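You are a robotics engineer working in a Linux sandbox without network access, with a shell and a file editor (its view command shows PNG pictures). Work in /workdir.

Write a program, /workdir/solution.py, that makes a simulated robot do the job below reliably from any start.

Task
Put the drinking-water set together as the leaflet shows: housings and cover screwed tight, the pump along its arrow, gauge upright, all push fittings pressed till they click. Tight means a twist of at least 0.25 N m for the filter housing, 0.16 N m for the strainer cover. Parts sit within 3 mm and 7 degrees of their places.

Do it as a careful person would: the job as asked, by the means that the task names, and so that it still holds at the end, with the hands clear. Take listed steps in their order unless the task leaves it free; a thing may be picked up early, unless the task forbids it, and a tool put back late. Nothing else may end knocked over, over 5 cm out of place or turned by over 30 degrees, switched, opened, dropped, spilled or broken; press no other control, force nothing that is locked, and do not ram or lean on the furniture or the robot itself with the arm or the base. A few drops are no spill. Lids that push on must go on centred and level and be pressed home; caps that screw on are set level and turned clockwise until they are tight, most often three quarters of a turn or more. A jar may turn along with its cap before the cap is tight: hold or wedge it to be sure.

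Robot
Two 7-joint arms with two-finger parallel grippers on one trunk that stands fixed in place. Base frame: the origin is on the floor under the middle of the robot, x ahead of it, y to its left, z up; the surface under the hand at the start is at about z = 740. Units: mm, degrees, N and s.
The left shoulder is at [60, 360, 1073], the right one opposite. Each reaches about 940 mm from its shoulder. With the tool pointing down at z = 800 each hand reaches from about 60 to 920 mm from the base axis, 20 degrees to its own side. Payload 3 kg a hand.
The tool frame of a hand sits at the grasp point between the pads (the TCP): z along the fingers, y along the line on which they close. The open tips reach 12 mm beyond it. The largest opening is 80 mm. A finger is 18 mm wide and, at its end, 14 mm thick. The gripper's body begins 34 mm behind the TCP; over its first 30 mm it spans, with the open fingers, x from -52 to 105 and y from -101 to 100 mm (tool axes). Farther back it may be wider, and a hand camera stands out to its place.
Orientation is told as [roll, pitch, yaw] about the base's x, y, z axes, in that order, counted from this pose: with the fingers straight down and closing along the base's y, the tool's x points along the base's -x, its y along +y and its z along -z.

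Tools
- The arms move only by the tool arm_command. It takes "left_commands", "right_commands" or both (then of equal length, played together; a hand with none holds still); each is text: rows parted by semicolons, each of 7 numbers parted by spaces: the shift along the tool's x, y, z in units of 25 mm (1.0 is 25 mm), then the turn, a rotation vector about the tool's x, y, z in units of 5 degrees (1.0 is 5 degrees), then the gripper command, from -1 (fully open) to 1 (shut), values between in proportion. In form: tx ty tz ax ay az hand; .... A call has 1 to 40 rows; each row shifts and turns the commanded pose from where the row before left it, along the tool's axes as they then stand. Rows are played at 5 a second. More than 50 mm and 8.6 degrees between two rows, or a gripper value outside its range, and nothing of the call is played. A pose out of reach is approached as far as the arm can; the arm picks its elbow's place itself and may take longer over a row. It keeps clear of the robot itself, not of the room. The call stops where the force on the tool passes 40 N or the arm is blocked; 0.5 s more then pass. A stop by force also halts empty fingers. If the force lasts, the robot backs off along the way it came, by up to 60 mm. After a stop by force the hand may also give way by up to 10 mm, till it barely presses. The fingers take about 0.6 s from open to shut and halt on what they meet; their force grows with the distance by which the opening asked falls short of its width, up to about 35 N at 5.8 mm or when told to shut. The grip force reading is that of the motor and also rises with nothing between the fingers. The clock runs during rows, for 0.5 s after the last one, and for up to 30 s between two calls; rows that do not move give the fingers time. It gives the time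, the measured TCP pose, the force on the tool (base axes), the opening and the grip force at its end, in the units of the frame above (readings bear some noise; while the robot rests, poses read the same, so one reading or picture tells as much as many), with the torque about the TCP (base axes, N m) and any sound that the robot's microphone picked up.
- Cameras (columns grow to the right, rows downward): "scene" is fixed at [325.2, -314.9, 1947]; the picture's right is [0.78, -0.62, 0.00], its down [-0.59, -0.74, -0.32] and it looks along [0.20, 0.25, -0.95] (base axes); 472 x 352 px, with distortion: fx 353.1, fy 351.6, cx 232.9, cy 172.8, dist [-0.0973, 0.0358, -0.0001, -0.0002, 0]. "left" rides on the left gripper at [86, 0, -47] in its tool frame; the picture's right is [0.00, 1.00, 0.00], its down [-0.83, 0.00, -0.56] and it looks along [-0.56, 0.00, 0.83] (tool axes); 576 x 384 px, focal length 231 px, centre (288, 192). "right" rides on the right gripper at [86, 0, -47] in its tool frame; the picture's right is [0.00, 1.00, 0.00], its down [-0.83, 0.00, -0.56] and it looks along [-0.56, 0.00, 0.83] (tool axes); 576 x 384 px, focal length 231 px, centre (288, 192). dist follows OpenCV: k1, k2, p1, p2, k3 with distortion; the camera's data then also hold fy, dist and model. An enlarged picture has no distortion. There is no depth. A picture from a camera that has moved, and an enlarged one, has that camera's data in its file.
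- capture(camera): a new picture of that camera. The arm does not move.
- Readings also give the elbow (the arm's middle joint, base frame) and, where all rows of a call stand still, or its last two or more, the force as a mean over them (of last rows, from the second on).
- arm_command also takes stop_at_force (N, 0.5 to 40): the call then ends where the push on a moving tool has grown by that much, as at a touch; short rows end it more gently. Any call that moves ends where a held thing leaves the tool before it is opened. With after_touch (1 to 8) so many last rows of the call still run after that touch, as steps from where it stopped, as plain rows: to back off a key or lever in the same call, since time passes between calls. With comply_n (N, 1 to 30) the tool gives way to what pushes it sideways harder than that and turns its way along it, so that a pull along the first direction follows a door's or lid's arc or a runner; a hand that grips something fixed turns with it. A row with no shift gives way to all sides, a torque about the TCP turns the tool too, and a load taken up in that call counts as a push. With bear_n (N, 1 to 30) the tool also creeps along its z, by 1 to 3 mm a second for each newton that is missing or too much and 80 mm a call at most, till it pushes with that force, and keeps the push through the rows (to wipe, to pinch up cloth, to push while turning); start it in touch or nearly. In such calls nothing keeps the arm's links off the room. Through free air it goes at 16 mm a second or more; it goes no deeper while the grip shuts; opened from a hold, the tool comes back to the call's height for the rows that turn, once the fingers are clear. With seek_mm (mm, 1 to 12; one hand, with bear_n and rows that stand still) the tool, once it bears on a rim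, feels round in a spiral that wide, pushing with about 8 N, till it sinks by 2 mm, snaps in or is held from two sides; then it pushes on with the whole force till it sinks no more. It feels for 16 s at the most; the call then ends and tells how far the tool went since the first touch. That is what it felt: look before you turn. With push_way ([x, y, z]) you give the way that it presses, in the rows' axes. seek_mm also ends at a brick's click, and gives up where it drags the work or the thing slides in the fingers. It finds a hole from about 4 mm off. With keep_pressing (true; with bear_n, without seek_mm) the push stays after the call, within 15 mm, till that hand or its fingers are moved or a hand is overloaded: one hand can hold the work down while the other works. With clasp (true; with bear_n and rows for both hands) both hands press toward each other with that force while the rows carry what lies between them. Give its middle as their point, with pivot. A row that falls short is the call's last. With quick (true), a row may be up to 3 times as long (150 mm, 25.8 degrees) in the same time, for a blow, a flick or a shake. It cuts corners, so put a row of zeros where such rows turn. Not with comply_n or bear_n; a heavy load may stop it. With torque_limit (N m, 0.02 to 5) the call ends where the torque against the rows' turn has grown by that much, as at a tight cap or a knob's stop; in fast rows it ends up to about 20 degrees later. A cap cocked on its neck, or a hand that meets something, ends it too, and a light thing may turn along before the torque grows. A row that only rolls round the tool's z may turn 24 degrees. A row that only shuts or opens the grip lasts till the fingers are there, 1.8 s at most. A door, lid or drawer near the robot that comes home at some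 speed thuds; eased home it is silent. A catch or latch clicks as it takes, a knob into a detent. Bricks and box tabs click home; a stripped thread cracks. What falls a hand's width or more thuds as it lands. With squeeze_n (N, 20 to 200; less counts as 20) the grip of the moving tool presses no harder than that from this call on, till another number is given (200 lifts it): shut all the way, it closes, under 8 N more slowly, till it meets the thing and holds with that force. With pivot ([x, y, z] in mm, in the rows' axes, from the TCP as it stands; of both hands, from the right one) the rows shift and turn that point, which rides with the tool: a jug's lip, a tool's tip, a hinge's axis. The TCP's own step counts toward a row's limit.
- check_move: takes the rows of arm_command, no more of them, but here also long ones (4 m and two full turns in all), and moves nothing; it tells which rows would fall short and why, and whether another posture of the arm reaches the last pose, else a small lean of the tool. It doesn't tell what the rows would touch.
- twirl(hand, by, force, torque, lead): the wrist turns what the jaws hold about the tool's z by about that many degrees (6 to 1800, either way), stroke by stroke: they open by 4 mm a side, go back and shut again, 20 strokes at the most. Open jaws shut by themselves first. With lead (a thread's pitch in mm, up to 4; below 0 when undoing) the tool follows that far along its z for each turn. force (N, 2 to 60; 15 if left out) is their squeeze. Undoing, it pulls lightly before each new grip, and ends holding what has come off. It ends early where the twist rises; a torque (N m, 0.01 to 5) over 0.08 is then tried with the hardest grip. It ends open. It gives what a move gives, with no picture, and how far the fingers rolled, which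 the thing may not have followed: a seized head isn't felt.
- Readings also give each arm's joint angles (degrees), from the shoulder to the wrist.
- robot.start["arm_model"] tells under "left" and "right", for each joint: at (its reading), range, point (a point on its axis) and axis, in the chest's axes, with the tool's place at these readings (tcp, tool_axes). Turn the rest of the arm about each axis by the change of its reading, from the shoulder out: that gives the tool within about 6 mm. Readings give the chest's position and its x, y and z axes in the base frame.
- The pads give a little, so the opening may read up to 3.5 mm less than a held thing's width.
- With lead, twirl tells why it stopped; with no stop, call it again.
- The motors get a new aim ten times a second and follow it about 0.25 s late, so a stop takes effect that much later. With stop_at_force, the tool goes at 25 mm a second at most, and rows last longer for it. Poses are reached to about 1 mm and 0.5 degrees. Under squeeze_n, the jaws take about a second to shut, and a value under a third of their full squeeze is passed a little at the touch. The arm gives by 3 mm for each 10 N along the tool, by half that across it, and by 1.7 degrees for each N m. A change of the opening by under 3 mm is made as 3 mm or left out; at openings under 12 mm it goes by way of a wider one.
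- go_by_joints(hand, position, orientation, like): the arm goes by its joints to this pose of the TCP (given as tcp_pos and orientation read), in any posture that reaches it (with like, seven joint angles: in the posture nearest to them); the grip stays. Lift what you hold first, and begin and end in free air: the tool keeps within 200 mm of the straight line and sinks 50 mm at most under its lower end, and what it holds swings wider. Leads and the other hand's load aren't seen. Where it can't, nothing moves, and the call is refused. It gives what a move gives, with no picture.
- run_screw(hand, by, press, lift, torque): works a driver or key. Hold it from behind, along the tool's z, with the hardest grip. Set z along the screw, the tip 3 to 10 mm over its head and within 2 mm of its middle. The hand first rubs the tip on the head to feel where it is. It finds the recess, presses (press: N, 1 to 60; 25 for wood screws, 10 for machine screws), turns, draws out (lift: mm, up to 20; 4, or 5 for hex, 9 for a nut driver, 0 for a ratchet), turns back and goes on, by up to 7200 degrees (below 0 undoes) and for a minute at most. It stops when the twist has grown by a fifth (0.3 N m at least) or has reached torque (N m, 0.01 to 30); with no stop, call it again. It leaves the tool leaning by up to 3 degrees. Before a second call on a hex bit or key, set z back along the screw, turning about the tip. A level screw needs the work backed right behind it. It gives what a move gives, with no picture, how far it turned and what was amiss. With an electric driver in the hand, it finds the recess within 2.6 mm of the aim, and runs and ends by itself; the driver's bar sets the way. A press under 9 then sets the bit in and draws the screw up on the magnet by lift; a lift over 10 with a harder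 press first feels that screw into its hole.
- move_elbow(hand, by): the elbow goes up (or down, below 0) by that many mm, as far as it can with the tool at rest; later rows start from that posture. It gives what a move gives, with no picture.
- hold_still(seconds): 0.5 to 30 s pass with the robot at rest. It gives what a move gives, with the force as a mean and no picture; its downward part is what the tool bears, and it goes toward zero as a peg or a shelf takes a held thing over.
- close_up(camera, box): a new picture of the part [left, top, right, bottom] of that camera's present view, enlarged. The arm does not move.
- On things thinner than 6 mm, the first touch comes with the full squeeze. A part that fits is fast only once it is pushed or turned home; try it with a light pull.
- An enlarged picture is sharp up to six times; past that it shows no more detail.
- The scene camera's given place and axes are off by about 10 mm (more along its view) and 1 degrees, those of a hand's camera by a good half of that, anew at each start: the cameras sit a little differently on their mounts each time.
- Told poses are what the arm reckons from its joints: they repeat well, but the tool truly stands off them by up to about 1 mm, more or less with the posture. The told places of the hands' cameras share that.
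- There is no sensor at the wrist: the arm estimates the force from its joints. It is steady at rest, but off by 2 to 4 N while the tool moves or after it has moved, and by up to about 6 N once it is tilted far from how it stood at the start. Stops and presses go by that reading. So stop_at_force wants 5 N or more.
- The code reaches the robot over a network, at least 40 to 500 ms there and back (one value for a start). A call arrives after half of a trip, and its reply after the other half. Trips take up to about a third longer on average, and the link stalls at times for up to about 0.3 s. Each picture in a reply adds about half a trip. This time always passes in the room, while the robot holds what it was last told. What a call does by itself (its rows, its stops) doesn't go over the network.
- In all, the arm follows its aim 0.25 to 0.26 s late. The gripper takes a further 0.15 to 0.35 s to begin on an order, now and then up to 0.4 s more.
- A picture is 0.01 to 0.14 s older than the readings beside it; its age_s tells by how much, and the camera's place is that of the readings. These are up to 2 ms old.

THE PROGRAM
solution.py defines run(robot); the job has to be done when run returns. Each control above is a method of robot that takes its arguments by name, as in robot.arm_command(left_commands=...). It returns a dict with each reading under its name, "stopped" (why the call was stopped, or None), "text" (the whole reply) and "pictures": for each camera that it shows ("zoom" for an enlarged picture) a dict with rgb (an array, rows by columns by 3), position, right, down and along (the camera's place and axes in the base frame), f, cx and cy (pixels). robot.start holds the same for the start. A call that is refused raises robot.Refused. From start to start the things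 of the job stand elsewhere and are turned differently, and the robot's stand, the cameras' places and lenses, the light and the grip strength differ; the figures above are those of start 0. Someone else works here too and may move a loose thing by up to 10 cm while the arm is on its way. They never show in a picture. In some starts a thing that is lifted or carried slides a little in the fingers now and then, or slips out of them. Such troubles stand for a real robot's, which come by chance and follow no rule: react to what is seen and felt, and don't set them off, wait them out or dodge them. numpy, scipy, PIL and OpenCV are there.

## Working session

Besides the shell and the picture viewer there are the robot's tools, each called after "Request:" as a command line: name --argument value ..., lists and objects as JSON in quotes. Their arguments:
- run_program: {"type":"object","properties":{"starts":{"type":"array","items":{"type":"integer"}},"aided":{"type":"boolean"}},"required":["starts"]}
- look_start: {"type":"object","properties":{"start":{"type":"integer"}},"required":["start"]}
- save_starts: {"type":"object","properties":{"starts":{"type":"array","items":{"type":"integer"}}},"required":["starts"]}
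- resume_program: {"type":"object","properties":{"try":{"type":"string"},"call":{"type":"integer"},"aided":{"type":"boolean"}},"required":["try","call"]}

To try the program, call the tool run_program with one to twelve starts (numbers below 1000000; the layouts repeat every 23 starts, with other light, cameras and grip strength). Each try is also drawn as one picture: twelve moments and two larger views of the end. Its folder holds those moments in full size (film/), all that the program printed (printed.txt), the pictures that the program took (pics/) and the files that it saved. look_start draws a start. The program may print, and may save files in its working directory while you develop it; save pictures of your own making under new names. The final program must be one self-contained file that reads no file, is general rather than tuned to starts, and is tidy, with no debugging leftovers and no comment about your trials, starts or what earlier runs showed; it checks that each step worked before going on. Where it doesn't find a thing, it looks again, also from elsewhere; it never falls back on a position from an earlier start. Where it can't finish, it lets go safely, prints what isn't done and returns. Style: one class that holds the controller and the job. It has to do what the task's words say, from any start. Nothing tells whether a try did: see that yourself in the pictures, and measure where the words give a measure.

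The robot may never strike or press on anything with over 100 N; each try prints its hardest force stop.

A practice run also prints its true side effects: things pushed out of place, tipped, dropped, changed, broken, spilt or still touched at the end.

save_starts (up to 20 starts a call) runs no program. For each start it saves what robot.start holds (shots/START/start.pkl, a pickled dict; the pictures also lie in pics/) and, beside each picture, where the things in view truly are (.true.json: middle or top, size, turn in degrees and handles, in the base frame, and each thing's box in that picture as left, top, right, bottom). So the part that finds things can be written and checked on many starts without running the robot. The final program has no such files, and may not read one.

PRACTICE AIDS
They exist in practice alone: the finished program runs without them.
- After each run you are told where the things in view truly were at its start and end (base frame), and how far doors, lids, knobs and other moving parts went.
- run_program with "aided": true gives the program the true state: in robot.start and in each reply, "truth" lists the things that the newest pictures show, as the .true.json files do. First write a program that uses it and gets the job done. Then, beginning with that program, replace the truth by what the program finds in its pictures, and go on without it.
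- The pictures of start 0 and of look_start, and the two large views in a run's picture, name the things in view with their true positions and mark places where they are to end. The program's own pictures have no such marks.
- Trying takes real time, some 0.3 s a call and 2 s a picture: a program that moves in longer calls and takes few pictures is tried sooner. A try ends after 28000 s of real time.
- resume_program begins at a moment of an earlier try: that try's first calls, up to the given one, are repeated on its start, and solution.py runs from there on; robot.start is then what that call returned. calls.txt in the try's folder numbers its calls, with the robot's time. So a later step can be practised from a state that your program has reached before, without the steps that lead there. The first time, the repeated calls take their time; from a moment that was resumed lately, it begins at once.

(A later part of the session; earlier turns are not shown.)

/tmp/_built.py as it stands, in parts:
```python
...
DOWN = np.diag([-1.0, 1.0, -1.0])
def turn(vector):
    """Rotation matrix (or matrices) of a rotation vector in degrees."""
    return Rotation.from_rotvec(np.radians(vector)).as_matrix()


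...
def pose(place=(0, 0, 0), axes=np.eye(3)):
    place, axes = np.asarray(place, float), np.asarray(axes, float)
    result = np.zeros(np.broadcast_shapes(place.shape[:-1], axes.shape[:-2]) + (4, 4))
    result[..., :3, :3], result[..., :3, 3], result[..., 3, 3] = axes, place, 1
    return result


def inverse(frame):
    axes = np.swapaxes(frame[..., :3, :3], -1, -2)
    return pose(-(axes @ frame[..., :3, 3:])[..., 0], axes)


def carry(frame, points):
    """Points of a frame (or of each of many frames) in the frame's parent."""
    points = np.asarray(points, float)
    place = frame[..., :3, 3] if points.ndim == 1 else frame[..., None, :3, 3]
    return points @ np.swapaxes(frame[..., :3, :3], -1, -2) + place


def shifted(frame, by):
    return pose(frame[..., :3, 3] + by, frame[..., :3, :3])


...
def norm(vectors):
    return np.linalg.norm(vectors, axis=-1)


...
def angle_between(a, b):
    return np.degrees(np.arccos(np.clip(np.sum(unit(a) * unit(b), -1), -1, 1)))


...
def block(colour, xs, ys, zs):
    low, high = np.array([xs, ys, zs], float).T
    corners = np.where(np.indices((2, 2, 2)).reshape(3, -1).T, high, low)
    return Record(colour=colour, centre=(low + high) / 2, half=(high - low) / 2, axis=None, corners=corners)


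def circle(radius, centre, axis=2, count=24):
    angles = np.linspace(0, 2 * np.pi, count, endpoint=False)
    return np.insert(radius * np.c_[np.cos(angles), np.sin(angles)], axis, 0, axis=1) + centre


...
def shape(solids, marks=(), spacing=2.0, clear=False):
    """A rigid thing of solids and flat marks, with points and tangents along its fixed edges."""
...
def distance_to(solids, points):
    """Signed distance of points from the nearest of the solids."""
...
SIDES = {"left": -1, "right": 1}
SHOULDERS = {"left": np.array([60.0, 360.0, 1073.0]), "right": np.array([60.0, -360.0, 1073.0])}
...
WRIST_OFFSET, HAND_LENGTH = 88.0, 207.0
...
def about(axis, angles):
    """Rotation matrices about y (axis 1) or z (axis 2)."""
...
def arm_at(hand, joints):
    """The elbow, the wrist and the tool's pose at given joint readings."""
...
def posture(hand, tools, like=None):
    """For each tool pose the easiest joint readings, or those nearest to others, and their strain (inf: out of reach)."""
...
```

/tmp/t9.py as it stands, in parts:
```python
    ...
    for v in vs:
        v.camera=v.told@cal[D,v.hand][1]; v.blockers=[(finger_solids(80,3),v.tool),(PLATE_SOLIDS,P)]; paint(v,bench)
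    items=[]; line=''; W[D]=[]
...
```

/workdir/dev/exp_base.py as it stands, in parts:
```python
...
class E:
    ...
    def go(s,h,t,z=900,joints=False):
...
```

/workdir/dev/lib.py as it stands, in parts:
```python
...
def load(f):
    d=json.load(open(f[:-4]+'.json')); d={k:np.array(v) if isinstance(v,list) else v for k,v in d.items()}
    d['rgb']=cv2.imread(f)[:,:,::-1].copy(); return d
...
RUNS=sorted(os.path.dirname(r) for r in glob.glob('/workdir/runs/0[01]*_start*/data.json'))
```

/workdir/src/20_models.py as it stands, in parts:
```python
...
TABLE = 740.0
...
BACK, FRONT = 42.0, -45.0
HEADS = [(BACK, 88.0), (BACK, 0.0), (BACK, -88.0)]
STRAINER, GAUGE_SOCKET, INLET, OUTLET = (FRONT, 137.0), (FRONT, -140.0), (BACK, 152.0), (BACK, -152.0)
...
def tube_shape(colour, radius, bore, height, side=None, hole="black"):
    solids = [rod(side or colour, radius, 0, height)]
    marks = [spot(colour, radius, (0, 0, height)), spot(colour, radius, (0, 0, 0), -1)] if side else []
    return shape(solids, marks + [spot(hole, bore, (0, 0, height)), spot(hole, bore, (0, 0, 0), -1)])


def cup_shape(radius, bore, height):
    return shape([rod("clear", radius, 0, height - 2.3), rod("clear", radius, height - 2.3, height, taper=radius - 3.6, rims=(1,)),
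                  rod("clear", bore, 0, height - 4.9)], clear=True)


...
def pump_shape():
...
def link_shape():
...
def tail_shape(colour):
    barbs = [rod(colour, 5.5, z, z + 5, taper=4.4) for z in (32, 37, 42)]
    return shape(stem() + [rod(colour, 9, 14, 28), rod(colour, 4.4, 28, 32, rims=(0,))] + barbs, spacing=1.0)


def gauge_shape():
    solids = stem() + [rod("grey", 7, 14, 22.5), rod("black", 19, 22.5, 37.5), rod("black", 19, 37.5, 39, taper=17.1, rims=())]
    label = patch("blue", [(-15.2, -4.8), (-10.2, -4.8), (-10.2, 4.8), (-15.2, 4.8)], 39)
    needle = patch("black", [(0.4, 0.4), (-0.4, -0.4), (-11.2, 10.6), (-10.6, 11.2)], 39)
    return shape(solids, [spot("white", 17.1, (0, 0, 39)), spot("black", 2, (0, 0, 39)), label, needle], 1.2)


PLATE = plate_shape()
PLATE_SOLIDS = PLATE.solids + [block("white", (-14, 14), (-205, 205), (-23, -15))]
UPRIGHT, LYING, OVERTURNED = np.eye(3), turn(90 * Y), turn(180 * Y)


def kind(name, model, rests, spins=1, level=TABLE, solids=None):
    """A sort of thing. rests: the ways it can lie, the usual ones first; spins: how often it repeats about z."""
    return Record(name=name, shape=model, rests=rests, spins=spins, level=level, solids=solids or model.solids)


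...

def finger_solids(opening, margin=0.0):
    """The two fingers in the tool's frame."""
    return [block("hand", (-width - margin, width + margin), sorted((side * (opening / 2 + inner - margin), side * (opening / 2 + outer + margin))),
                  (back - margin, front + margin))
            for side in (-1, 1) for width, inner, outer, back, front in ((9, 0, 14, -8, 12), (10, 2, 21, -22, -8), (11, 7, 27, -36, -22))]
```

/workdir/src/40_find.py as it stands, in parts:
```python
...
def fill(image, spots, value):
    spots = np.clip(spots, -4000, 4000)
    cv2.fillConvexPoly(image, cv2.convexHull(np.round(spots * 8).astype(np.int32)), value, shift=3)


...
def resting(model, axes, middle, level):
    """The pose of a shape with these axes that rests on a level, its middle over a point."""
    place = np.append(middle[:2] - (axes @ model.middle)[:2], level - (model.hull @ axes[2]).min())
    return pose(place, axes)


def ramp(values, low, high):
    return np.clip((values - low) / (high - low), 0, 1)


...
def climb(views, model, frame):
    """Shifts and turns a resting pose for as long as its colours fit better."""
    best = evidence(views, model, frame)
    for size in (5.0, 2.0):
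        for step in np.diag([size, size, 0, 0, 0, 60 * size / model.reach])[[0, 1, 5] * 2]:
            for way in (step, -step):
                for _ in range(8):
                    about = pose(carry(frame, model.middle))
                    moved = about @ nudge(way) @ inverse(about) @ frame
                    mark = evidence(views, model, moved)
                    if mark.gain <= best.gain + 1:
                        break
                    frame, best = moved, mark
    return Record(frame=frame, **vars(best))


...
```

View /tmp/m.png

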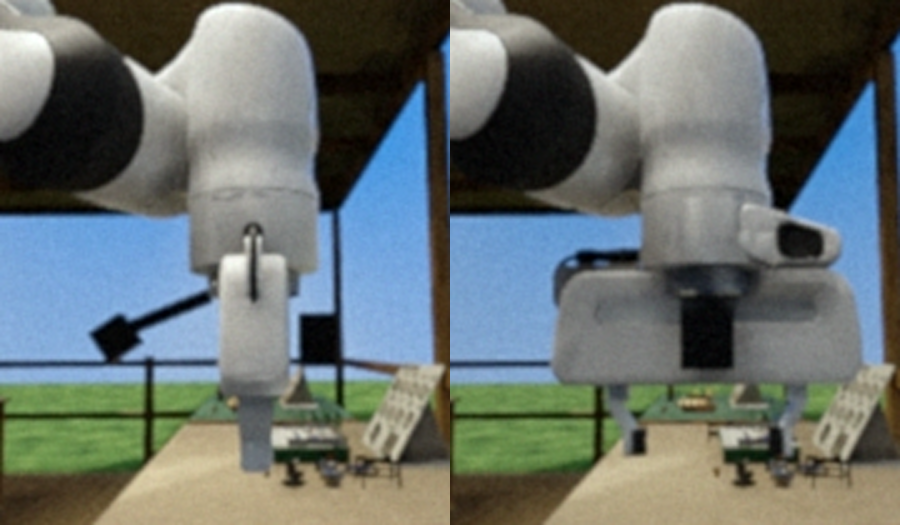

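```bash
cd /workdir && grep -h -i "twirl\|rolled" runs/0{18,19,20,21}_start0/printed.txt | cut -c1-420 | (head -8; echo ...; tail -4); sed -n '/^def run/,$p' runs/021_start0/solution.py | cut -c1-260; grep -h "bear\|touch" runs/02[5-6]_start0/printed.txt | cut -c1-260 | head -12
```

```text
twirl t276 [711.8, 37.2, 864.5] [0.2, 0.0, -120.1] F [-1.0, -0.2, 0.4] T [-0.06, -0.39, 0.39] w 69.8 0.1 j7 -80.4  {'fingers rolled': 120.0, 'strokes': 2}
twirl t285 [711.8, 38.5, 863.1] [0.2, -0.1, 119.8] F [0.6, 0.9, -0.3] T [-0.01, -0.02, 0.27] w 69.8 0.0 j7 -194.5  {'fingers rolled': 120.0, 'strokes': 2}
twirl t301 [712.2, 37.6, 863.1] [0.0, -0.2, 119.8] F [-1.2, 0.4, -0.3] T [-0.29, -0.39, 0.22] w 69.9 0.2 j7 -195.4  {'fingers rolled': 120.0, 'strokes': 2}
twirl t317 [712.3, 37.9, 861.8] [-0.1, -0.4, 119.9] F [-0.1, 1.1, -0.2] T [-0.1, -0.06, 0.16] w 70.8 0.2 j7 -195.4  {'fingers rolled': 120.0, 'strokes': 2}
twirl t333 [712.1, 37.8, 860.6] [-0.3, -0.3, 120.1] F [0.1, 2.8, -0.6] T [-0.25, -0.25, 0.18] w 70.6 0.1 j7 -195.2  {'fingers rolled': 120.0, 'strokes': 2}
twirl t350 [712.0, 38.1, 859.5] [-0.4, -0.6, 119.9] F [-1.0, 1.2, -0.2] T [-0.18, -0.25, 0.2] w 69.9 0.0 j7 -195.4  {'fingers rolled': 120.0, 'strokes': 2}
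twirl t366 [711.9, 37.9, 858.6] [-0.6, -0.5, 119.9] F [-0.3, 1.6, 0.3] T [-0.07, -0.26, 0.24] w 70.8 0.0 j7 -195.4  {'fingers rolled': 120.0, 'strokes': 2}
twirl t382 [711.8, 38.1, 857.9] [-0.4, -0.5, 119.9] F [-0.3, 3.1, -1.1] T [-0.24, -0.14, 0.13] w 70.6 0.1 j7 -195.5  {'fingers rolled': 120.0, 'strokes': 2}
...
def run(robot):
    s=E(robot); h='left'; s.open[h]=70; s.up(h,80)
    k=MESH; f=locate(s,h,k,(583,463,757))
    t=pose(carry(f,(0,0,26)),DOWN); s.grip(h,50)
    s.go(h,shifted(t,50*Z)); s.line(h,t,8,stop_at_force=10); s.settle(h,t); s.grip(h,0,'gripped',squeeze_n=20)
    g=inverse(f)@s.tool(h)
    t=pose(at(STRAINER,12.6+26),tilted(-29,0))
    s.go(h,shifted(t,25*Z),930); inhand(s,h,k,s.tool(h)@inverse(g)); s.tell('mesh')
    s.line(h,shifted(t,-5*Z),2,'down',stop_at_force=8); s.shot(h); s.tell('mesh'); s.grip(h,40); s.up(h,60); s.shot(h); s.tell('mesh')
    k=COVER; f=locate(s,h,k,(528,-16,760))
    d=-f[:3,2]; t=pose(carry(f,(0,0,42)),tilted(heading(d),48,True))
    s.grip(h,66); s.go(h,t@pose((0,0,-70)),950); f=refit(s,h,k,f,(4,4,.3,.2,.2,4))
    d=-f[:3,2]; t=pose(carry(f,(0,0,42)),tilted(heading(d),48,True))
    s.line(h,t@pose((0,0,-70))); s.line(h,t,8,stop_at_force=10); s.settle(h,t); s.grip(h,0,'gripped',squeeze_n=200)
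    g=inverse(f)@s.tool(h)
    s.up(h,100,say='lift')
    t=pose((520,180,740+42),tilted(0,42))
    s.go(h,shifted(t,30*Z)); f=inhand(s,h,k,s.tool(h)@inverse(g)); s.tell('cover')
    s.line(h,shifted(t,-3*Z),3,'set down',stop_at_force=6)
    s.grip(h,60,'open'); s.line(h,s.tool(h)@pose((0,0,-60)))
    t=pose((520,180,740+46),DOWN); s.go(h,shifted(t,50*Z),850); f=refit(s,h,k,pose((520,180,740)))
    t=pose(carry(f,(0,0,46)),DOWN)
    s.line(h,shifted(t,50*Z)); s.line(h,t,8,stop_at_force=10); s.settle(h,t); s.grip(h,0,'gripped')
    g=inverse(f)@s.tool(h)
    t=pose(at(STRAINER,12+46),tilted(20,0))
    s.go(h,shifted(t,45*Z),930); inhand(s,h,k,s.tool(h)@inverse(g)); s.tell('cover')
    s.line(h,shifted(t,-12*Z),2,'down',stop_at_force=8)
    s.shot(h); s.tell('cover')
    for i in range(14):
        s.now=robot.twirl(hand=h,by=100,force=30,torque=0.35,lead=3); s.say(h,'twirl'); s.shot(h); s.tell('cover')
        if s.now['stopped']: break
        s.open[h]=54; s.line(h,pose(at(STRAINER,s.tool(h)[2,3]-763),tilted(20,0)))
touch t823 [624.8, -132.3, 852.9] [0.0, 0.1, 0.3] F [-0.8, 1.2, 1.4] T [0.03, -0.06, -0.13] w 0.0 22.4 j7 50.2 stopped in row 7 (right hand): the force on the tool changed by as much as was asked; the commanded pose now lies on the row's lin 
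bear 8 t825 [624.9, -132.4, 852.6] [0.1, 0.0, 0.3] F [-3.0, -0.2, 8.1] T [0.03, -0.02, -0.12] w 0.0 22.5 j7 50.1  
bear 14 t828 [626.0, -133.2, 851.4] [0.1, -0.1, 0.3] F [-3.1, -2.2, 14.4] T [-0.06, 0.03, -0.14] w 0.0 22.2 j7 50.1  {'heard': 'snap'}
bear 20 t830 [626.0, -133.1, 851.3] [0.1, -0.2, 0.3] F [-2.6, -1.4, 18.5] T [-0.07, 0.07, -0.15] w 0.0 22.3 j7 50.1  
bear 26 t833 [626.1, -133.1, 851.3] [0.1, -0.2, 0.3] F [-5.1, -3.1, 27.2] T [-0.09, 0.11, -0.13] w 0.0 22.9 j7 50.1  
bear 30 t835 [626.1, -133.1, 851.3] [0.1, -0.2, 0.4] F [-5.7, -3.6, 29.6] T [-0.07, 0.15, -0.12] w 0.0 22.8 j7 50.0  
touch t844 [625.0, -78.3, 852.1] [-0.1, 0.1, -0.2] F [-0.6, 1.1, 2.0] T [-0.1, -0.02, 0.04] w 0.0 22.8 j7 53.9 stopped in row 7 (right hand): the force on the tool changed by as much as was asked; the commanded pose now lies on the row's lin 
bear 8 t846 [625.1, -78.4, 851.9] [0.0, 0.0, -0.2] F [-2.8, -0.2, 8.8] T [-0.13, 0.0, 0.03] w 0.0 23.1 j7 53.9  
bear 14 t848 [625.2, -78.3, 851.7] [0.0, 0.0, -0.3] F [-4.7, -2.0, 15.1] T [-0.1, 0.02, -0.02] w 0.0 22.1 j7 53.9  
bear 20 t851 [625.3, -78.1, 851.7] [-0.1, 0.0, -0.3] F [-6.1, -3.2, 19.8] T [-0.13, 0.07, -0.04] w 0.0 22.6 j7 54.0  
bear 26 t854 [625.3, -77.9, 851.6] [-0.1, -0.1, -0.3] F [-8.2, -4.5, 26.4] T [-0.16, 0.09, -0.02] w 0.0 22.2 j7 54.0  
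bear 30 t856 [625.4, -77.9, 851.6] [-0.1, -0.1, -0.3] F [-9.7, -6.0, 30.9] T [-0.15, 0.13, -0.03] w 0.0 22.7 j7 54.0  
```

```bash
cd /workdir && python3 - <<'EOF'
s=open('src/20_models.py').read()
old=s[s.index("def kind("):s.index("def finger_solids")]
new='''def grasps(width, opening, ways, radius=99.0, turns=(0,), cost=0.0, roll=0):
    """Tool poses in a part's frame. ways: the TCP's height on the part's axis for each lean from that axis.

    The TCP stands off the axis as far as is needed to keep the fingertips over the table when the part lies.
    """
    result = []
    for lean, height in ways:
        tips = 12 * np.sin(np.radians(lean)) + 9 * np.cos(np.radians(lean))
        offset = max(0.0, tips + 2 - radius) * (lean > 35)
        for spin in turns:
            for flip in (0, 180):
                frame = pose(axes=turn(spin * Z)) @ pose((-offset, 0, height), turn(-lean * Y) @ DOWN @ turn((flip + roll) * Z))
                result.append(Record(frame=frame, width=width, opening=opening, cost=cost))
    return result


def kind(name, model, rests, spins=1, level=TABLE, solids=None, holds=(), lays=1, squeeze=200):
    """A sort of thing.

    rests: the ways it can lie, the usual one first; lays: how many of them it may be put down in;
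    spins: how often it repeats about its z; level: what it is expected on; holds: its grasps.
    """
    return Record(name=name, shape=model, rests=rests, spins=spins, level=level, solids=solids or model.solids,
                  holds=holds, lays=lays, squeeze=squeeze)


ROUND = 24
BASE = kind("base plate", PLATE, [UPRIGHT], solids=PLATE.solids + [block("white", (-14, 14), (-205, 205), (-23, -15))])
LEAFLET = kind("leaflet", shape([block("paper", (0, 1), (-211, 211), (0, 302))], spacing=6), [turn(30 * Y)],
               solids=[block("paper", (-2, 8 + z / 8), (-217, 217), (z - 2, z + 24)) for z in np.arange(14) * 21.6])
BOARD = kind("board", shape([block("wood", (-48.5, 48.5), (-101.5, 101.5), (0, 17))], spacing=4), [UPRIGHT], 2)
RACK = kind("rack", shape([block("wood", (-123, 123), ys, (0, 8)) for ys in ((-15, -9), (9, 15))], spacing=4), [UPRIGHT], 2)
RING = kind("seal ring", tube_shape("red", 29, 22.8, 5, hole="grey"), [UPRIGHT], ROUND, TABLE + 8,
            holds=grasps(42, 70, [(0, 6.2), (15, 7.8)]) + grasps(42, 70, [(0, 13.8)], cost=3))
CARTRIDGES = [kind(colour + " cartridge", tube_shape(colour, 17, 5.56, 70, side), [UPRIGHT, LYING], ROUND, squeeze=20,
                   holds=grasps(34, 54, [(0, 55), (15, 55), (30, 55), (45, 54), (58, 52), (90, 35)], 17))
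              for colour, side in (("white", "grey"), ("black", None), ("orange", None))]
HOUSING = kind("filter housing", cup_shape(27.5, 23, 105), [LYING, UPRIGHT, OVERTURNED], ROUND, lays=2,
               holds=grasps(55, 78, [(0, 88), (20, 88), (42, 86), (55, 84), (90, 52)])
               + grasps(55, 68, [(42, 86), (55, 84), (90, 52), (90, 25), (90, 80), (135, 19)], cost=1.5))
MESH = kind("strainer mesh", tube_shape("black", 11.4, 8.8, 34), [UPRIGHT, LYING], ROUND, squeeze=20,
            holds=grasps(23, 44, [(0, 27), (15, 28), (30, 29), (45, 28), (90, 17)], 11.4))
COVER = kind("strainer cover", cup_shape(20, 15, 56), [LYING, UPRIGHT, OVERTURNED], ROUND, lays=2,
             holds=grasps(40, 62, [(0, 46), (20, 44), (42, 42), (55, 40), (90, 28)])
             + grasps(40, 52, [(42, 42), (55, 40), (90, 28), (135, 14)], cost=1.5) + grasps(56, 74, [(90, 28)], cost=2, roll=90))
PUMP = kind("pump", pump_shape(), [UPRIGHT, turn(99 * Y), turn(-99 * Y)],
            holds=grasps(74, 80, [(0, 46)]) + grasps(74, 80, [(15, 48), (30, 49), (48, 49)], turns=(0, 180), cost=0.5)
            + grasps(22, 48, [(0, 42)], cost=1, roll=90))
LINK = kind("link pipe", link_shape(), [LYING, UPRIGHT, OVERTURNED], 2,
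            holds=grasps(71, 80, [(0, 30), (40, 28), (48, 28), (56, 28), (90, 27)], 8) + grasps(10, 28, [(90, 30)], 8, cost=1.5, roll=90))
TAILS = [kind(colour + " hose tail", tail_shape(colour), [LYING, UPRIGHT, OVERTURNED], ROUND,
              holds=grasps(18, 40, [(0, 30), (40, 25), (48, 25), (56, 25), (90, 21)], 9)) for colour in ("blue", "green")]
GAUGE = kind("gauge", gauge_shape(), [UPRIGHT, OVERTURNED, LYING, turn(55 * Y)],
             holds=grasps(38, 58, [(0, 33)], turns=range(0, 180, 15)) + grasps(38, 58, [(20, 34), (40, 35)], turns=range(0, 360, 30), cost=0.3)
             + grasps(38, 58, [(90, 30), (140, 28)], cost=2))


def step(sort, at, seat, entry, finish=None, torque=0.0, release=None):
    """A step of the leaflet. Heights of the part's foot over the plate: at home, at first contact and where it is let go."""
    return Record(sort=sort, at=at, seat=seat, entry=entry, finish=finish, torque=torque, release=seat if release is None else release)


STEPS = ([step(RING, at, 0, 39, release=16) for at in HEADS]
         + [step(sort, at, 21, 39) for sort, at in zip(CARTRIDGES, HEADS)]
         + [step(HOUSING, at, 6, 91, "screw", 0.5, release=15) for at in HEADS]
         + [step(MESH, STRAINER, 15, 27), step(COVER, STRAINER, 1, 49, "screw", 0.35, release=10), step(PUMP, (FRONT, 0), 2, 8)]
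         + [step(LINK, (FRONT, y), 37, 52, "press", release=39) for y in (55.5, -55.5)]
         + [step(sort, at, 6, 20, "press", release=10) for sort, at in zip(TAILS + [GAUGE], (INLET, OUTLET, GAUGE_SOCKET))])


'''
s=s.replace(old,new).replace('''PLATE_SOLIDS = PLATE.solids + [block("white", (-14, 14), (-205, 205), (-23, -15))]
''','')
open('src/20_models.py','w').write(s)
s=open('src/40_find.py').read()
s=s.replace("        for step in np.diag([size, size, 0, 0, 0, 60 * size / model.reach])[[0, 1, 5] * 2]:\n            for way in (step, -step):","        for stride in np.diag([size, size, 0, 0, 0, 60 * size / model.reach])[[0, 1, 5] * 2]:\n            for way in (stride, -stride):")
open('src/40_find.py','w').write(s)
s=open('src/20_models.py').read()
s=s.replace("def step(sort","def fitting(sort").replace("step(RING","fitting(RING").replace("step(sort","fitting(sort").replace("step(HOUS","fitting(HOUS").replace("step(MESH","fitting(MESH").replace("step(COVER","fitting(COVER").replace("step(PUMP","fitting(PUMP").replace("step(LINK","fitting(LINK")
open('src/20_models.py','w').write(s)
EOF
sed -i 's/PLATE_SOLIDS/BASE.solids/' /tmp/t9.py
cat > src/60_room.py <<'EOF'
# ---------------------------------------------------------------- room for the hand

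MAP_CORNER, MAP_CELL, MAP_SIZE = np.array([100.0, -900.0]), 2.0, (600, 900)
MARGINS, MARGIN_COSTS = (2, 4, 8, 16), (np.inf, 2.0, 1.0, 0.3)
LEG_COST, LIFT = 5.0, 110.0


def height_maps(things, floor=TABLE):
    """The heights of the things' tops, for each margin once, raised and widened by it."""
    heights = np.zeros(MAP_SIZE, np.float32)
    pieces = [carry(thing.frame, solid.corners) for thing in things for solid in thing.sort.solids]
    for corners in sorted(pieces, key=lambda corners: corners[:, 2].max()):
        fill(heights, (corners[:, 1::-1] - MAP_CORNER[::-1]) / MAP_CELL, corners[:, 2].max())
    discs = [cv2.getStructuringElement(cv2.MORPH_ELLIPSE, (int(2 * margin / MAP_CELL) + 1,) * 2) for margin in MARGINS]
    return [np.maximum(cv2.dilate(heights, disc) + margin / 2, floor) for disc, margin in zip(discs, MARGINS)]


def headroom(maps, points):
    """For each map and each set of points, how far the set stays over the map."""
    cells = np.clip(np.rint((points[..., :2] - MAP_CORNER) / MAP_CELL), 0, np.array(MAP_SIZE) - 1).astype(np.int32)
    index = cells[..., 0] * MAP_SIZE[1] + cells[..., 1]
    return np.array([(points[..., 2] - heights.ravel()[index]).min(-1) for heights in maps])


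def band(profile, low, high, spacing):
    """Points on the skin of a profile in x and z that is drawn out along y."""
    corners = np.array(profile, float)
    rim = np.vstack([np.linspace(a, b, int(np.ceil(norm(b - a) / spacing)), endpoint=False) for a, b in zip(corners, np.roll(corners, 1, 0))])
    return np.vstack([np.insert(rim, 1, y, axis=1) for y in np.linspace(low, high, int(np.ceil((high - low) / spacing)) + 1)])


FINGER = np.vstack([band([(x, z) for x, _, z in solid.corners[[0, 1, 5, 4]]], *solid.corners[[0, 2], 1], 7) for solid in finger_solids(0)[3:]])
PALM = np.vstack([band([(-20, -36), (20, -36), (22, -145), (-22, -145)], -102, 102, 16),
                  band([(-52, -45), (-20, -45), (-20, -85), (-52, -85)], -17, 17, 12),
                  band([(100, -52), (112, -71), (93, -85), (20, -102), (20, -90), (76, -66)], -17, 17, 12),
                  *(circle(45, (0, 0, z), count=12) for z in (-112, -160, -210, -260))])
BOWL = np.vstack([circle(np.cos(dip), (0, 0, -np.sin(dip)), count=count) for dip, count in ((0, 12), (0.7, 10), (1.3, 4))])


def hand_points(tools, *openings):
    """Points on the hand at tool poses, with the fingers at each of the openings."""
    fingers = [carry(tools, FINGER * (1, side, 1)) + side * np.reshape(opening, (-1, 1, 1)) / 2 * tools[:, None, :3, 1]
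               for opening in openings for side in (-1, 1)]
    return np.concatenate([carry(tools, PALM)] + fingers, 1)


def wrist_points(arm):
    """Points on the lower side of the wrist and the forearm."""
    forearm = arm.elbow - arm.wrist
    return np.concatenate([(arm.wrist + share * forearm)[:, None] + radius * BOWL for share, radius in ((0, 85), (0.3, 75), (0.6, 75))], 1)


def tool_costs(maps, tools, widths, openings):
    """For each hand and tool pose how awkward it is to come down there; inf where it can't be done."""
    costs = np.zeros((len(SIDES), len(tools)))
    widths, openings = (np.broadcast_to(values, len(tools)) for values in (widths, openings))
    for first in range(0, len(tools), 1000):
        part = slice(first, first + 1000)
        touching = headroom(maps, hand_points(tools[part], widths[part], openings[part])) < 1
        costs[:, part] = np.where(touching.T, MARGIN_COSTS, 0).max(1)
    tilts = angle_between(tools[:, :3, 2], -Z)
    costs += (tilts / 75) ** 2 + 2 * ramp(tilts, 50, 70)
    for cost, hand in zip(costs, SIDES):
        cost[norm(tools[:, :3, 3] - HAND_LENGTH * tools[:, :3, 2] - SHOULDERS[hand]) > 810] = np.inf
        for lift in (0, LIFT):
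            open_ones = np.flatnonzero(np.isfinite(cost))
            for part in np.array_split(open_ones, len(open_ones) // 1000 + 1):
                if len(part):
                    stance = posture(hand, shifted(tools[part], lift * Z))
                    clear = headroom(maps[-1:], wrist_points(arm_at(hand, stance.joints)))[0] > 0
                    cost[part] += np.where(clear, 0.25 * stance.strain, np.inf)
    return costs


# ---------------------------------------------------------------- planning

def spins_of(sort):
    return pose(axes=about(2, np.arange(sort.spins) * 360 / sort.spins))


def hold_costs(maps, sort, holds, frames, ease=None):
    """For a thing at each of the poses and each mode (a hand and a hold): the cost and the tool's pose.

    With ease, the fingers open by only that much.
    """
    tools = frames[:, None, None] @ spins_of(sort) @ np.array([hold.frame for hold in holds])[:, None]
    level = (np.abs(tools[..., 2, 1]) < 0.2) & (tools[..., 2, 2] < 0.02)
    widths, openings, extras = np.array([(hold.width, hold.opening, hold.cost) for hold in holds]).T
    if ease is not None and sort is not RING:
        openings = np.minimum(widths + ease, openings)
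    which = np.nonzero(level)[1]
    costs = np.full((len(SIDES),) + level.shape, np.inf)
    costs[:, level] = tool_costs(maps, tools[level], widths[which], openings[which]) + extras[which] / 2 + 20 * np.abs(tools[level][:, 2, 1])
    tools = np.take_along_axis(tools[None], costs.argmin(-1)[..., None, None, None], 3)[:, :, :, 0]
    return Record(costs=np.hstack(costs.min(-1)), tools=np.concatenate(tools, 1))


def lay_poses(maps, sort, count=14):
    """Poses in which a thing may be put down on the roomiest spots of the table."""
    room = cv2.distanceTransform(np.uint8(maps[0] <= TABLE), cv2.DIST_L2, 5)[::5, ::5] * MAP_CELL
    grid = MAP_CORNER + 5 * MAP_CELL * np.moveaxis(np.indices(room.shape), 0, -1)
    near = (grid[..., 0] > 370) & (np.min([norm(grid - shoulder[:2]) for shoulder in SHOULDERS.values()], 0) < 700) & (np.abs(grid[..., 1]) < 480)
    appeal = np.where(near & (room > min(sort.shape.reach, 45) + 22), np.minimum(room, 110) - 0.15 * norm(grid - (520, 0)), -np.inf)
    frames = []
    while count and np.isfinite(appeal.max()):
        cell = np.unravel_index(appeal.argmax(), appeal.shape)
        for rest in sort.rests[:sort.lays]:
            repeats = sort.spins if abs(rest[2, 2]) > 0.99 else 1
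            frames += [resting(sort.shape, turn(yaw * Z) @ rest, grid[cell], TABLE) for yaw in np.arange(0, 360 / repeats, 30)]
        appeal[norm(grid - grid[cell]) < 80] = -np.inf
        count -= 1
    return np.array(frames).reshape(-1, 4, 4)


def plan_leg(maps, sort, holds, starting, goal, landing=0.0):
    """The next carry on the cheapest way to the goal, or with no goal to any free spot; None if there is none.

    starting and landing give for each mode what it costs to begin with it and to end with it.
    """
    final = hold_costs(maps, sort, holds, goal[None], ease=10) if goal is not None else None
    direct = final.costs[0] + landing if final else np.full(len(starting), np.inf)
    onward, spots = np.full(len(starting), np.inf), []
    if np.isfinite(starting.min()) and (starting + direct).min() > starting.min() + LEG_COST:
        spots = lay_poses(maps, sort)
    if len(spots):
        laid = hold_costs(maps, sort, holds, spots)
        for _ in range(3):
            remaining = (laid.costs + np.minimum(direct, onward)).min(1) + LEG_COST * (1 + 2 * (sort is GAUGE)) if final else np.zeros(len(spots))
            onward = (laid.costs + remaining[:, None]).min(0)
    total = starting + np.minimum(direct, onward)
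    mode = total.argmin()
    if not np.isfinite(total[mode]):
        return None
    leg = Record(cost=total[mode], mode=mode, hand=list(SIDES)[mode // len(holds)], hold=holds[mode % len(holds)], last=direct[mode] <= onward[mode])
    spot = 0 if leg.last else (laid.costs[:, mode] + remaining).argmin()
    leg.target = (final if leg.last else laid).tools[spot, mode] @ inverse(leg.hold.frame)
    return leg


EOF
cat > dev/sim.py <<'EOF'
import sys; sys.path.insert(0,'/workdir/dev')
from lib import *
cal=pickle.load(open('/workdir/dev/cal.pkl','rb'))
K={k.name:k for k in [LEAFLET,BOARD,RING,RACK,PUMP,*CARTRIDGES,LINK,*TAILS,GAUGE,MESH,HOUSING,COVER]}
def desc(t): return '%d%s'%(round(angle_between(t[:3,2],-Z)),'' if abs(t[2,0])<.05 else 'h' if t[2,0]>0 else 'l')
for s in sys.argv[1:]:
    D=[r for r in RUNS if r.endswith('start'+s)][0]; P=cal[D,'right'][0]; t0=time.time()
    things=[Record(sort=K[n],frame=f,loose=True) for n,f in pickle.load(open('/tmp/found_start%s.pkl'%s,'rb'))]+[Record(sort=BASE,frame=P,loose=False)]
    out=''
    for st in STEPS:
        goal=P@pose((*st.at,st.release)); out+=' | '+st.sort.name[:2]+st.sort.name.split()[-1][:2]
        for n in range(4):
            legs=[]
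            for th in things:
                if th.sort is st.sort and th.loose:
                    maps=height_maps([x for x in things if x is not th]); a=hold_costs(maps,th.sort,th.sort.holds,th.frame[None])
                    leg=plan_leg(maps,th.sort,th.sort.holds,a.costs[0],goal)
                    if leg: leg.thing=th; leg.tool=a.tools[0,leg.mode]; legs.append(leg)
            if not legs: out+=' FAIL'; leg=None; break
            leg=min(legs,key=lambda l:l.cost); out+=' %s%s>%s(%.0f)'%(leg.hand[0].upper(),desc(leg.tool),desc(leg.target@leg.hold.frame),leg.cost)
            leg.thing.frame=leg.target
            if leg.last: break
        th=leg.thing if leg else [x for x in things if x.sort is st.sort and x.loose][0]
        th.loose=False; th.frame=P@pose((*st.at,st.seat))
    print(s,'%.0fs'%(time.time()-t0),out,flush=True)
EOF
(python3 dev/sim.py 1 12 13 18 2 20 > /tmp/a.txt 2>&1 &  python3 dev/sim.py 22 3 5 6 7 > /tmp/b.txt 2>&1; wait); cat /tmp/a.txt /tmp/b.txt
```

```text
1 11s  | seri FAIL | seri FAIL | seri FAIL | whca R0>0(0) | blca L15l>15l(1) | orca R0>0(0) | fiho R35l>55h(2) | fiho L0>0(7) R48h>42l(1) | fiho FAIL | stme L15l>15l(2) | stco L48h>42l(2) | pupu R15h>15h(2) | lipi R0>90h(7) | lipi L0>90h(8) | blta FAIL | grta FAIL | gaga R0>0(1)
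12 19s  | seri FAIL | seri FAIL | seri FAIL | whca L0>0(0) | blca R0>0(0) | orca R0>0(0) | fiho R20l>20l(1) | fiho R0>0(8) R48h>42l(2) | fiho L45h>45h(12) R48h>42l(1) | stme L15h>15h(1) | stco L35h>55l(4) | pupu R15h>15h(1) | lipi R50h>40l(4) | lipi R0>90h(6) | blta FAIL | grta FAIL | gaga R0>0(1)
13 18s  | seri FAIL | seri FAIL | seri FAIL | whca L0>0(0) | blca L15l>15l(1) | orca R0>0(0) | fiho L48h>42l(2) | fiho R0>0(7) R48h>42l(1) | fiho R0>0(7) R48h>42l(1) | stme L0>0(2) | stco R48h>42l(3) | pupu FAIL | lipi R50h>40l(4) | lipi R50h>40l(5) | blta L50h>40l(6) | grta FAIL | gaga R0>0(1)
18 8s  | seri FAIL | seri FAIL | seri FAIL | whca L0>0(0) | blca R0>0(0) | orca L45h>45h(3) | fiho R48h>42l(3) | fiho FAIL | fiho FAIL | stme L15h>15h(1) | stco L0>90h(7) | pupu R0>0(1) | lipi R0>90h(6) | lipi R0>90h(8) | blta R0>0(9) L50h>40l(4) | grta FAIL | gaga R0>0(0)
2 5s  | seri FAIL | seri FAIL | seri FAIL | whca L15h>15h(0) | blca R0>0(0) | orca R0>0(0) | fiho R48h>42l(2) | fiho L35h>55l(3) | fiho FAIL | stme L15l>15l(1) | stco FAIL | pupu L0>0(1) | lipi R50h>40l(5) | lipi R0>90h(7) | blta FAIL | grta FAIL | gaga R0>0(0)
20 4s  | seri FAIL | seri FAIL | seri FAIL | whca L15l>15l(0) | blca L0>0(0) | orca L30l>30l(1) | fiho R48h>42l(2) | fiho L35l>55h(3) | fiho FAIL | stme L15h>15h(1) | stco R48h>42l(3) | pupu R0>0(1) | lipi R0>90h(6) | lipi FAIL | blta FAIL | grta FAIL | gaga R0>0(0)
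22 10s  | seri FAIL | seri FAIL | seri FAIL | whca R0>0(0) | blca L30l>30l(2) | orca R0>0(0) | fiho R35l>55h(3) | fiho L45h>45h(10) R48h>42l(2) | fiho FAIL | stme L15h>15h(1) | stco FAIL | pupu R0>0(2) | lipi R0>90h(7) | lipi FAIL | blta FAIL | grta FAIL | gaga R0>0(1)
3 9s  | seri FAIL | seri FAIL | seri FAIL | whca L15l>15l(1) | blca FAIL | orca L45l>45l(3) | fiho L48h>42l(1) | fiho R0>0(7) R48h>42l(2) | fiho FAIL | stme FAIL | stco L48h>42l(2) | pupu R15h>15h(1) | lipi R0>90h(6) | lipi R0>0(9) L50h>40l(4) | blta FAIL | grta FAIL | gaga R0>0(1)
5 22s  | seri FAIL | seri FAIL | seri FAIL | whca L15h>15h(0) | blca L0>0(0) | orca R0>0(0) | fiho R35h>55l(4) | fiho R0>0(7) R48h>42l(2) | fiho L0>90h(8) | stme L15l>15l(2) | stco L35h>55l(3) | pupu L0>0(1) | lipi R0>90h(6) | lipi FAIL | blta FAIL | grta R50h>40l(3) | gaga R20l>20l(16) R0>0(0)
6 9s  | seri FAIL | seri FAIL | seri FAIL | whca FAIL | blca R15l>15l(0) | orca L30h>30h(1) | fiho R48h>42l(2) | fiho L0>0(8) R48h>42l(2) | fiho FAIL | stme L15h>15h(1) | stco L48h>42l(3) | pupu R15h>15h(1) | lipi R50h>40l(4) | lipi L0>90h(6) | blta FAIL | grta FAIL | gaga FAIL
7 10s  | seri FAIL | seri FAIL | seri FAIL | whca L15l>15l(0) | blca R0>0(0) | orca R0>0(0) | fiho R35l>55h(3) | fiho L35l>55h(4) | fiho FAIL | stme L15l>15l(2) | stco L48h>42l(3) | pupu R0>0(1) | lipi R0>90h(7) | lipi R0>0(11) L0>90h(6) | blta FAIL | grta R50h>40l(4) | gaga R0>0(16) R0>0(0)
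```

```bash
cd /workdir && sed -n '/^def run/,$p' runs/014_start0/solution.py | cut -c1-220; cut -c1-200 runs/014_start0/printed.txt | head -24; cat runs/013_start0/printed.txt | cut -c1-200 | tail -12
```

```text
def run(robot):
    s=E(robot); h='left'; s.park('right')
    t=pose((604,225,795),tilted(0,0))
    s.grip(h,55); s.go(h,shifted(t,50*Z)); s.line(h,t); s.grip(h,0); s.up(h,30); s.line(h,pose((480,450,825),DOWN)); s.up(h,-29); s.grip(h,55); s.up(h,60)
    for ring,head,tilt,b in (((522,329),0,0,0),((612,319),1,0,0),((701,309),2,20,-35)):
        t=pose((*ring,754+tilt*.1),tilted(-6,tilt))
        s.grip(h,70); s.go(h,shifted(t,30*Z),830); s.line(h,t); s.grip(h,42)
        g=pose(at(HEADS[head],22),tilted(b,tilt))
        s.go(h,shifted(g,30*Z),840); s.line(h,g,4,'down',stop_at_force=10)
        s.grip(h,66); s.up(h,40)
    for c,head,tilt,b in (((480,450),0,0,0),((384,249),1,0,0),((819,322),2,20,-35)):
        t=pose((*c,795),tilted(0,tilt))
        s.grip(h,55); s.go(h,shifted(t,50*Z)); s.line(h,t); s.settle(h,t); s.grip(h,0,squeeze_n=20)
        g=pose(at(HEADS[head],21+55),tilted(b,tilt))
        s.go(h,shifted(g,25*Z),940); s.line(h,g,3,'down',stop_at_force=10)
        s.grip(h,50); s.up(h,60)
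    s.shot(h); s.tell('ring'); s.tell('cart')
down t41 [712.0, 37.7, 785.8] [-0.3, -0.4, -0.2] F [-0.4, 3.2, -0.9] T [-0.31, -0.15, 0.2] w 56.5 35.4 j7 29.6  
down t61 [711.5, -50.0, 784.9] [-0.1, -0.1, 0.3] F [1.2, 0.9, -0.3] T [-0.16, 0.0, 0.31] w 56.5 34.7 j7 35.7  
down t82 [712.1, -138.2, 784.9] [0.0, -20.0, -35.3] F [1.0, -0.1, -0.8] T [0.23, 0.27, 0.22] w 56.9 34.7 j7 11.0  
down t112 [711.9, 38.0, 839.8] [-0.2, -0.1, 0.1] F [-1.3, 0.8, 0.5] T [-0.12, -0.33, 0.31] w 33.9 17.7 j7 32.0  
down t136 [711.8, -49.9, 839.1] [-0.1, 0.0, 0.0] F [0.5, 1.3, -1.6] T [-0.06, -0.25, 0.21] w 33.1 17.9 j7 38.9  
down t164 [712.2, -137.6, 839.8] [0.2, -20.2, -35.6] F [-0.3, 1.3, -0.5] T [0.12, -0.07, 0.05] w 32.9 17.7 j7 16.6  
    seal ring [713.0, 38.0, 766.0] yaw -91.0 tilt 0 [58.0, 57.0, 5.0] [764.0, 769.0]
    seal ring [713.0, -50.0, 766.0] yaw -91.0 tilt 0 [58.0, 57.0, 5.0] [764.0, 769.0]
    seal ring [713.0, -139.0, 766.0] yaw -125.0 tilt 0 [58.0, 57.0, 5.0] [764.0, 769.0]
    white cartridge [712.0, 38.0, 819.0] yaw -85.0 tilt 0 [34.0, 34.0, 70.0] [784.0, 854.0]
    black cartridge [712.0, -50.0, 819.0] yaw -13.0 tilt 0 [34.0, 34.0, 70.0] [784.0, 854.0]
    orange cartridge [712.0, -138.0, 819.0] yaw -110.0 tilt 0 [34.0, 34.0, 70.0] [784.0, 854.0]
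gripped t64 [611.7, 318.6, 753.9] [-0.5, -0.1, -6.3] F [-0.2, 2.3, 1.3] T [-0.3, -0.1, 0.14] w 29.2 27.1 j7 1.3  
lifted t65 [612.0, 318.7, 769.4] [-0.5, 0.0, -6.3] F [-0.1, 0.5, -2.9] T [0.09, -0.27, 0.02] w 29.4 21.5 j7 1.1  
    ring [612.0, 318.0, 766.0] 0 [58.0, 57.0, 5.0] [ 0.  -0.7 -3.4]
    ring [612.0, 318.0, 766.0] 0 [58.0, 57.0, 5.0] [ 0.1 -0.8 -3.4]
hover t78 [712.6, -49.8, 816.0] [0.2, 0.2, -0.2] F [0.7, 2.5, -0.7] T [-0.3, -0.12, 0.04] w 29.4 21.6 j7 34.5  
    ring [712.0, -50.0, 813.0] 1 [58.0, 57.0, 5.0] [-0.6 -0.2 -3. ]
down t79 [712.6, -49.8, 816.0] [0.0, -0.1, -0.2] F [1.3, 2.6, -1.4] T [-0.3, -0.1, -0.02] w 29.5 21.2 j7 34.5 stopped in row 3 (left hand): the force on the tool changed by as much as was asked; the c
    ring [712.0, -50.0, 813.0] 0 [58.0, 57.0, 5.0] [-0.6 -0.2 -3. ]
gripped t92 [673.7, 312.7, 758.7] [-0.1, 0.0, 84.0] F [0.7, 1.4, 1.2] T [-0.12, -0.22, 0.35] w 0.0 27.3 j7 80.1  
lifted t93 [673.7, 312.7, 773.7] [-0.1, 0.1, 84.0] F [-0.1, 1.7, -2.5] T [-0.12, -0.22, 0.19] w 0.0 26.7 j7 80.3  
hover t106 [712.2, -23.6, 822.3] [0.1, -0.2, -0.4] F [0.5, 1.2, -0.3] T [-0.19, 0.0, -0.17] w 0.0 27.3 j7 33.3  
down t108 [712.0, -24.6, 798.0] [0.1, -0.2, 0.1] F [0.2, 0.0, 0.0] T [-0.11, -0.21, 0.4] w 0.0 26.9 j7 33.8  
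```

```bash
cd /workdir && python3 - <<'EOF'
s=open('src/20_models.py').read()
s=s.replace("def grasps(width, opening, ways, radius=99.0, turns=(0,), cost=0.0, roll=0):","def grasps(width, opening, ways, radius=99.0, turns=(0,), cost=0.0, roll=0, ease=10):")
s=s.replace("opening=opening, cost=cost))","opening=opening, release=min(width + ease, opening), cost=cost))")
s=s.replace("holds=grasps(42, 70, [(0, 6.2), (15, 7.8)]) + grasps(42, 70, [(0, 13.8)], cost=3))","holds=grasps(42, 70, [(0, 6.2), (15, 7.8)], ease=24) + grasps(42, 70, [(0, 13.8)], cost=3, ease=24))")
open('src/20_models.py','w').write(s)
s=open('src/60_room.py').read()
s=s.replace('''def hold_costs(maps, sort, holds, frames, ease=None):
    """For a thing at each of the poses and each mode (a hand and a hold): the cost and the tool's pose.

    With ease, the fingers open by only that much.
    """''','''def hold_costs(maps, sort, holds, frames, letting_go=False):
    """For a thing at each of the poses and each mode (a hand and a hold): the cost and the tool's pose."""''')
s=s.replace('''    widths, openings, extras = np.array([(hold.width, hold.opening, hold.cost) for hold in holds]).T
    if ease is not None and sort is not RING:
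        openings = np.minimum(widths + ease, openings)
''','''    widths, openings, extras = np.array([(hold.release - 9, hold.release, hold.cost) if letting_go else (hold.width, hold.opening, hold.cost)
                                         for hold in holds]).T
''').replace("goal[None], ease=10)","goal[None], letting_go=True)").replace("2 * ramp(tilts, 50, 70)","6 * ramp(tilts, 50, 80)")
open('src/60_room.py','w').write(s)
EOF
cat > /tmp/t15.py <<'EOF'
import sys; sys.path.insert(0,'/workdir/dev')
from lib import *
P=pose((670,-50,763))
things=[Record(sort=BASE,frame=P)]
for st in STEPS:
    maps=height_maps(things); so=st.sort
    a=hold_costs(maps,so,so.holds,(P@pose((*st.at,st.release)))[None],True)
    n=len(so.holds)
    print(so.name,st.at,'\n L',a.costs[0,:n][:14].round(1),'\n R',a.costs[0,n:][:14].round(1)) if so in (LINK,*TAILS,MESH,COVER,PUMP) else 0
    if so is TAILS[0]:
        for h in so.holds[2:4]:
            t=P@pose((*st.at,st.release))@spins_of(so)@h.frame; p=hand_points(t,h.release-9,h.release); hr=headroom(maps,p); print(hr[0].round(),h.frame[:3,3])
    things.append(Record(sort=so,frame=P@pose((*st.at,st.seat))))
print(len(FINGER),len(PALM))
EOF
python3 /tmp/t15.py
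```

```text
strainer mesh (-45.0, 137.0) 
 L [ 1.1  1.1  1.2  1.1  2.4  2.5  2.   2.   inf 10.2] 
 R [ 1.2  1.2  1.2  1.2  2.6  2.4  2.4  2.2  inf 10.5]
strainer cover (-45.0, 137.0) 
 L [0.4 0.4 0.5 0.8 1.  1.  2.2 2.2 inf inf 1.7 1.8 2.9 2.9] 
 R [0.5 0.5 1.3 0.7 1.9 1.1 4.1 3.  inf inf 2.7 1.9 4.9 3.7]
pump (-45.0, 0) 
 L [0.5 inf 0.9 0.9 inf inf 1.3 1.1 inf inf 2.3 1.7 inf inf] 
 R [0.5 inf 0.9 0.9 inf inf 1.3 1.2 inf inf 2.3 1.8 inf inf]
link pipe (-45.0, 55.5) 
 L [ 1.2  1.2  inf  inf  inf  inf  inf  inf  inf 10.5  inf  inf] 
 R [ 1.2  1.2  inf  inf  inf  inf  inf  inf  inf 10.5  inf  inf]
link pipe (-45.0, -55.5) 
 L [0.6 0.6 inf inf inf inf inf inf inf 9.4 inf inf] 
 R [0.4 0.4 inf inf inf inf inf inf inf 9.7 inf inf]
blue hose tail (42.0, 152.0) 
 L [ inf  inf  2.6  2.7  2.7  2.8  inf  inf  inf 10.6] 
 R [inf inf inf inf inf inf inf inf inf inf]
[-57. -77. -77. -77. -67. -98. -98. -98. -67. -77. -77. -77. -57.  -1.  -1.   3.  -1.  -1.   3.  -1.  -8.  -8. -27. -16.] [-7.61  0.   25.  ]
[-57. -77. -77. -77. -76. -76. -76. -76. -76. -77. -77. -77. -57.  -1.  -1.   3.  -1.  -1.   3.  -1.  -8.  -8. -27. -22.] [-7.61  0.   25.  ]
green hose tail (42.0, -152.0) 
 L [inf inf inf inf inf inf inf inf inf inf] 
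 R [ inf  inf  2.5  2.6  2.7  2.8  inf  inf  inf 10.5]
124 468
```

```bash
cd /workdir && python3 - <<'EOF'
s=open('src/20_models.py').read()
s=s.replace("release=16)","release=19)").replace("release=39)","release=41)")
open('src/20_models.py','w').write(s)
s=open('src/60_room.py').read()
s=s.replace('''def height_maps(things, floor=TABLE):
    """The heights of the things' tops, for each margin once, raised and widened by it."""
    heights = np.zeros(MAP_SIZE, np.float32)
    pieces = [carry(thing.frame, solid.corners) for thing in things for solid in thing.sort.solids]
''','''def height_maps(things, floor=TABLE, filled=None):
    """The heights of the things' tops, for each margin once, raised and widened by it.

    Posts and sockets that go into or round the thing filled are left out.
    """
    heights = np.zeros(MAP_SIZE, np.float32)
    pieces = [carry(thing.frame, solid.corners) for thing in things for solid in thing.sort.solids]
    if filled:
        tops = np.array([(*corners.mean(0)[:2], corners[:, 2].max()) for corners in pieces])
        pieces = [corners for corners, gap in zip(pieces, distance_to(filled.sort.solids, carry(inverse(filled.frame), tops))) if gap > 0]
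''')
s=s.replace('''def plan_leg(maps, sort, holds, starting, goal, landing=0.0):''','''def plan_leg(others, sort, holds, starting, goal, landing=0.0):''')
s=s.replace('''    final = hold_costs(maps, sort, holds, goal[None], letting_go=True) if goal is not None else None
''','''    maps, final = height_maps(others), None
    if goal is not None:
        final = hold_costs(height_maps(others, filled=Record(sort=sort, frame=goal)), sort, holds, goal[None], letting_go=True)
''')
open('src/60_room.py','w').write(s)
s=open('dev/sim.py').read()
s=s.replace("maps=height_maps([x for x in things if x is not th]);","ot=[x for x in things if x is not th]; maps=height_maps(ot);").replace("plan_leg(maps,","plan_leg(ot,")
s=s.replace("                    if leg: leg.thing","                    if not leg: why='%s%s'%('pick' if not np.isfinite(a.costs.min()) else 'way',carry(th.frame,th.sort.shape.middle)[:2].round())\n                    if leg: leg.thing").replace("out+=' FAIL';","out+=' FAIL'+why;")
s=s.replace("out+=' | '+st.sort.name[:2]+st.sort.name.split()[-1][:2]","mark=len(out); out+=' | '+st.sort.name[:2]+st.sort.name.split()[-1][:2]").replace("        th=leg.thing if leg","        if leg and n==0 and leg.cost<4.5: out=out[:mark]\n        th=leg.thing if leg")
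open('dev/sim.py','w').write(s)
EOF
(python3 dev/sim.py 1 12 13 18 2 20 > /tmp/a.txt 2>&1 &  python3 dev/sim.py 22 3 5 6 7 > /tmp/b.txt 2>&1; wait); cat /tmp/a.txt /tmp/b.txt
```

```text
1 8s  | seri L0>0(14) R0>0(3) | fiho L0>0(7) R48h>42l(1) | fiho FAILpick[ 795. -224.] | lipi R0>0(7) L50h>40l(2) | blta FAILpick[ 974. -340.]
12 17s  | seri FAILpick[637. 410.] | fiho R0>0(8) R48h>42l(1) | fiho L45h>45h(12) R48h>42l(1) | lipi R34h>56l(5) | blta FAILpick[ 657. -439.]
13 15s  | seri L0>0(14) R0>0(3) | fiho R0>0(7) R48h>42l(1) | fiho R0>0(7) R48h>42l(1) | pupu FAILpick[810. -70.]
18 5s  | fiho FAILpick[801.  17.] | fiho FAILpick[801.  17.] | stco L0>0(7) L48h>42l(1) | blta R0>0(7) L50h>40l(1)
2 3s  | fiho FAILpick[814. -35.] | stco FAILpick[783.  66.] | lipi R34h>56l(5)
20 2s  | seri L0>0(5) | seri L0>0(7) | fiho FAILpick[813. -47.] | lipi FAILpick[ 886. -401.] | blta FAILpick[ 658. -223.]
22 9s  | seri L0>0(14) R0>0(3) | seri FAILway[658. 269.] | fiho L45h>45h(10) R48h>42l(1) | fiho FAILpick[ 955. -492.] | stco FAILpick[874. -70.] | lipi R34l>56h(5) | lipi FAILpick[ 855. -225.] | blta R0>0(7) L50h>40l(1)
3 8s  | seri R0>0(6) | seri FAILpick[594. 271.] | blca FAILpick[885.  59.] | fiho R0>0(7) R48h>42l(1) | fiho FAILpick[ 930. -502.] | stme FAILpick[836. -20.] | lipi R0>0(8) L50h>40l(2) | blta FAILpick[ 804. -217.]
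5 22s  | fiho R0>0(7) R48h>42l(1) | fiho L0>0(8) R48h>42l(1) | lipi R0>0(8) R50h>40l(3) | lipi FAILpick[822. -54.] | blta L0>0(8) L50h>40l(1) | gaga R20l>20l(16) R0>0(0)
6 7s  | seri FAILpick[759. 385.] | whca FAILpick[944. 373.] | fiho L0>0(7) R48h>42l(1) | fiho FAILpick[870.  74.] | blta R0>0(6) L50h>40l(1) | gaga FAILpick[ 938. -319.]
7 8s  | fiho FAILpick[ 914. -297.] | lipi L34h>56l(5) | blta L0>0(7) L42h>48l(1) | gaga R0>0(16) R0>0(0)
```

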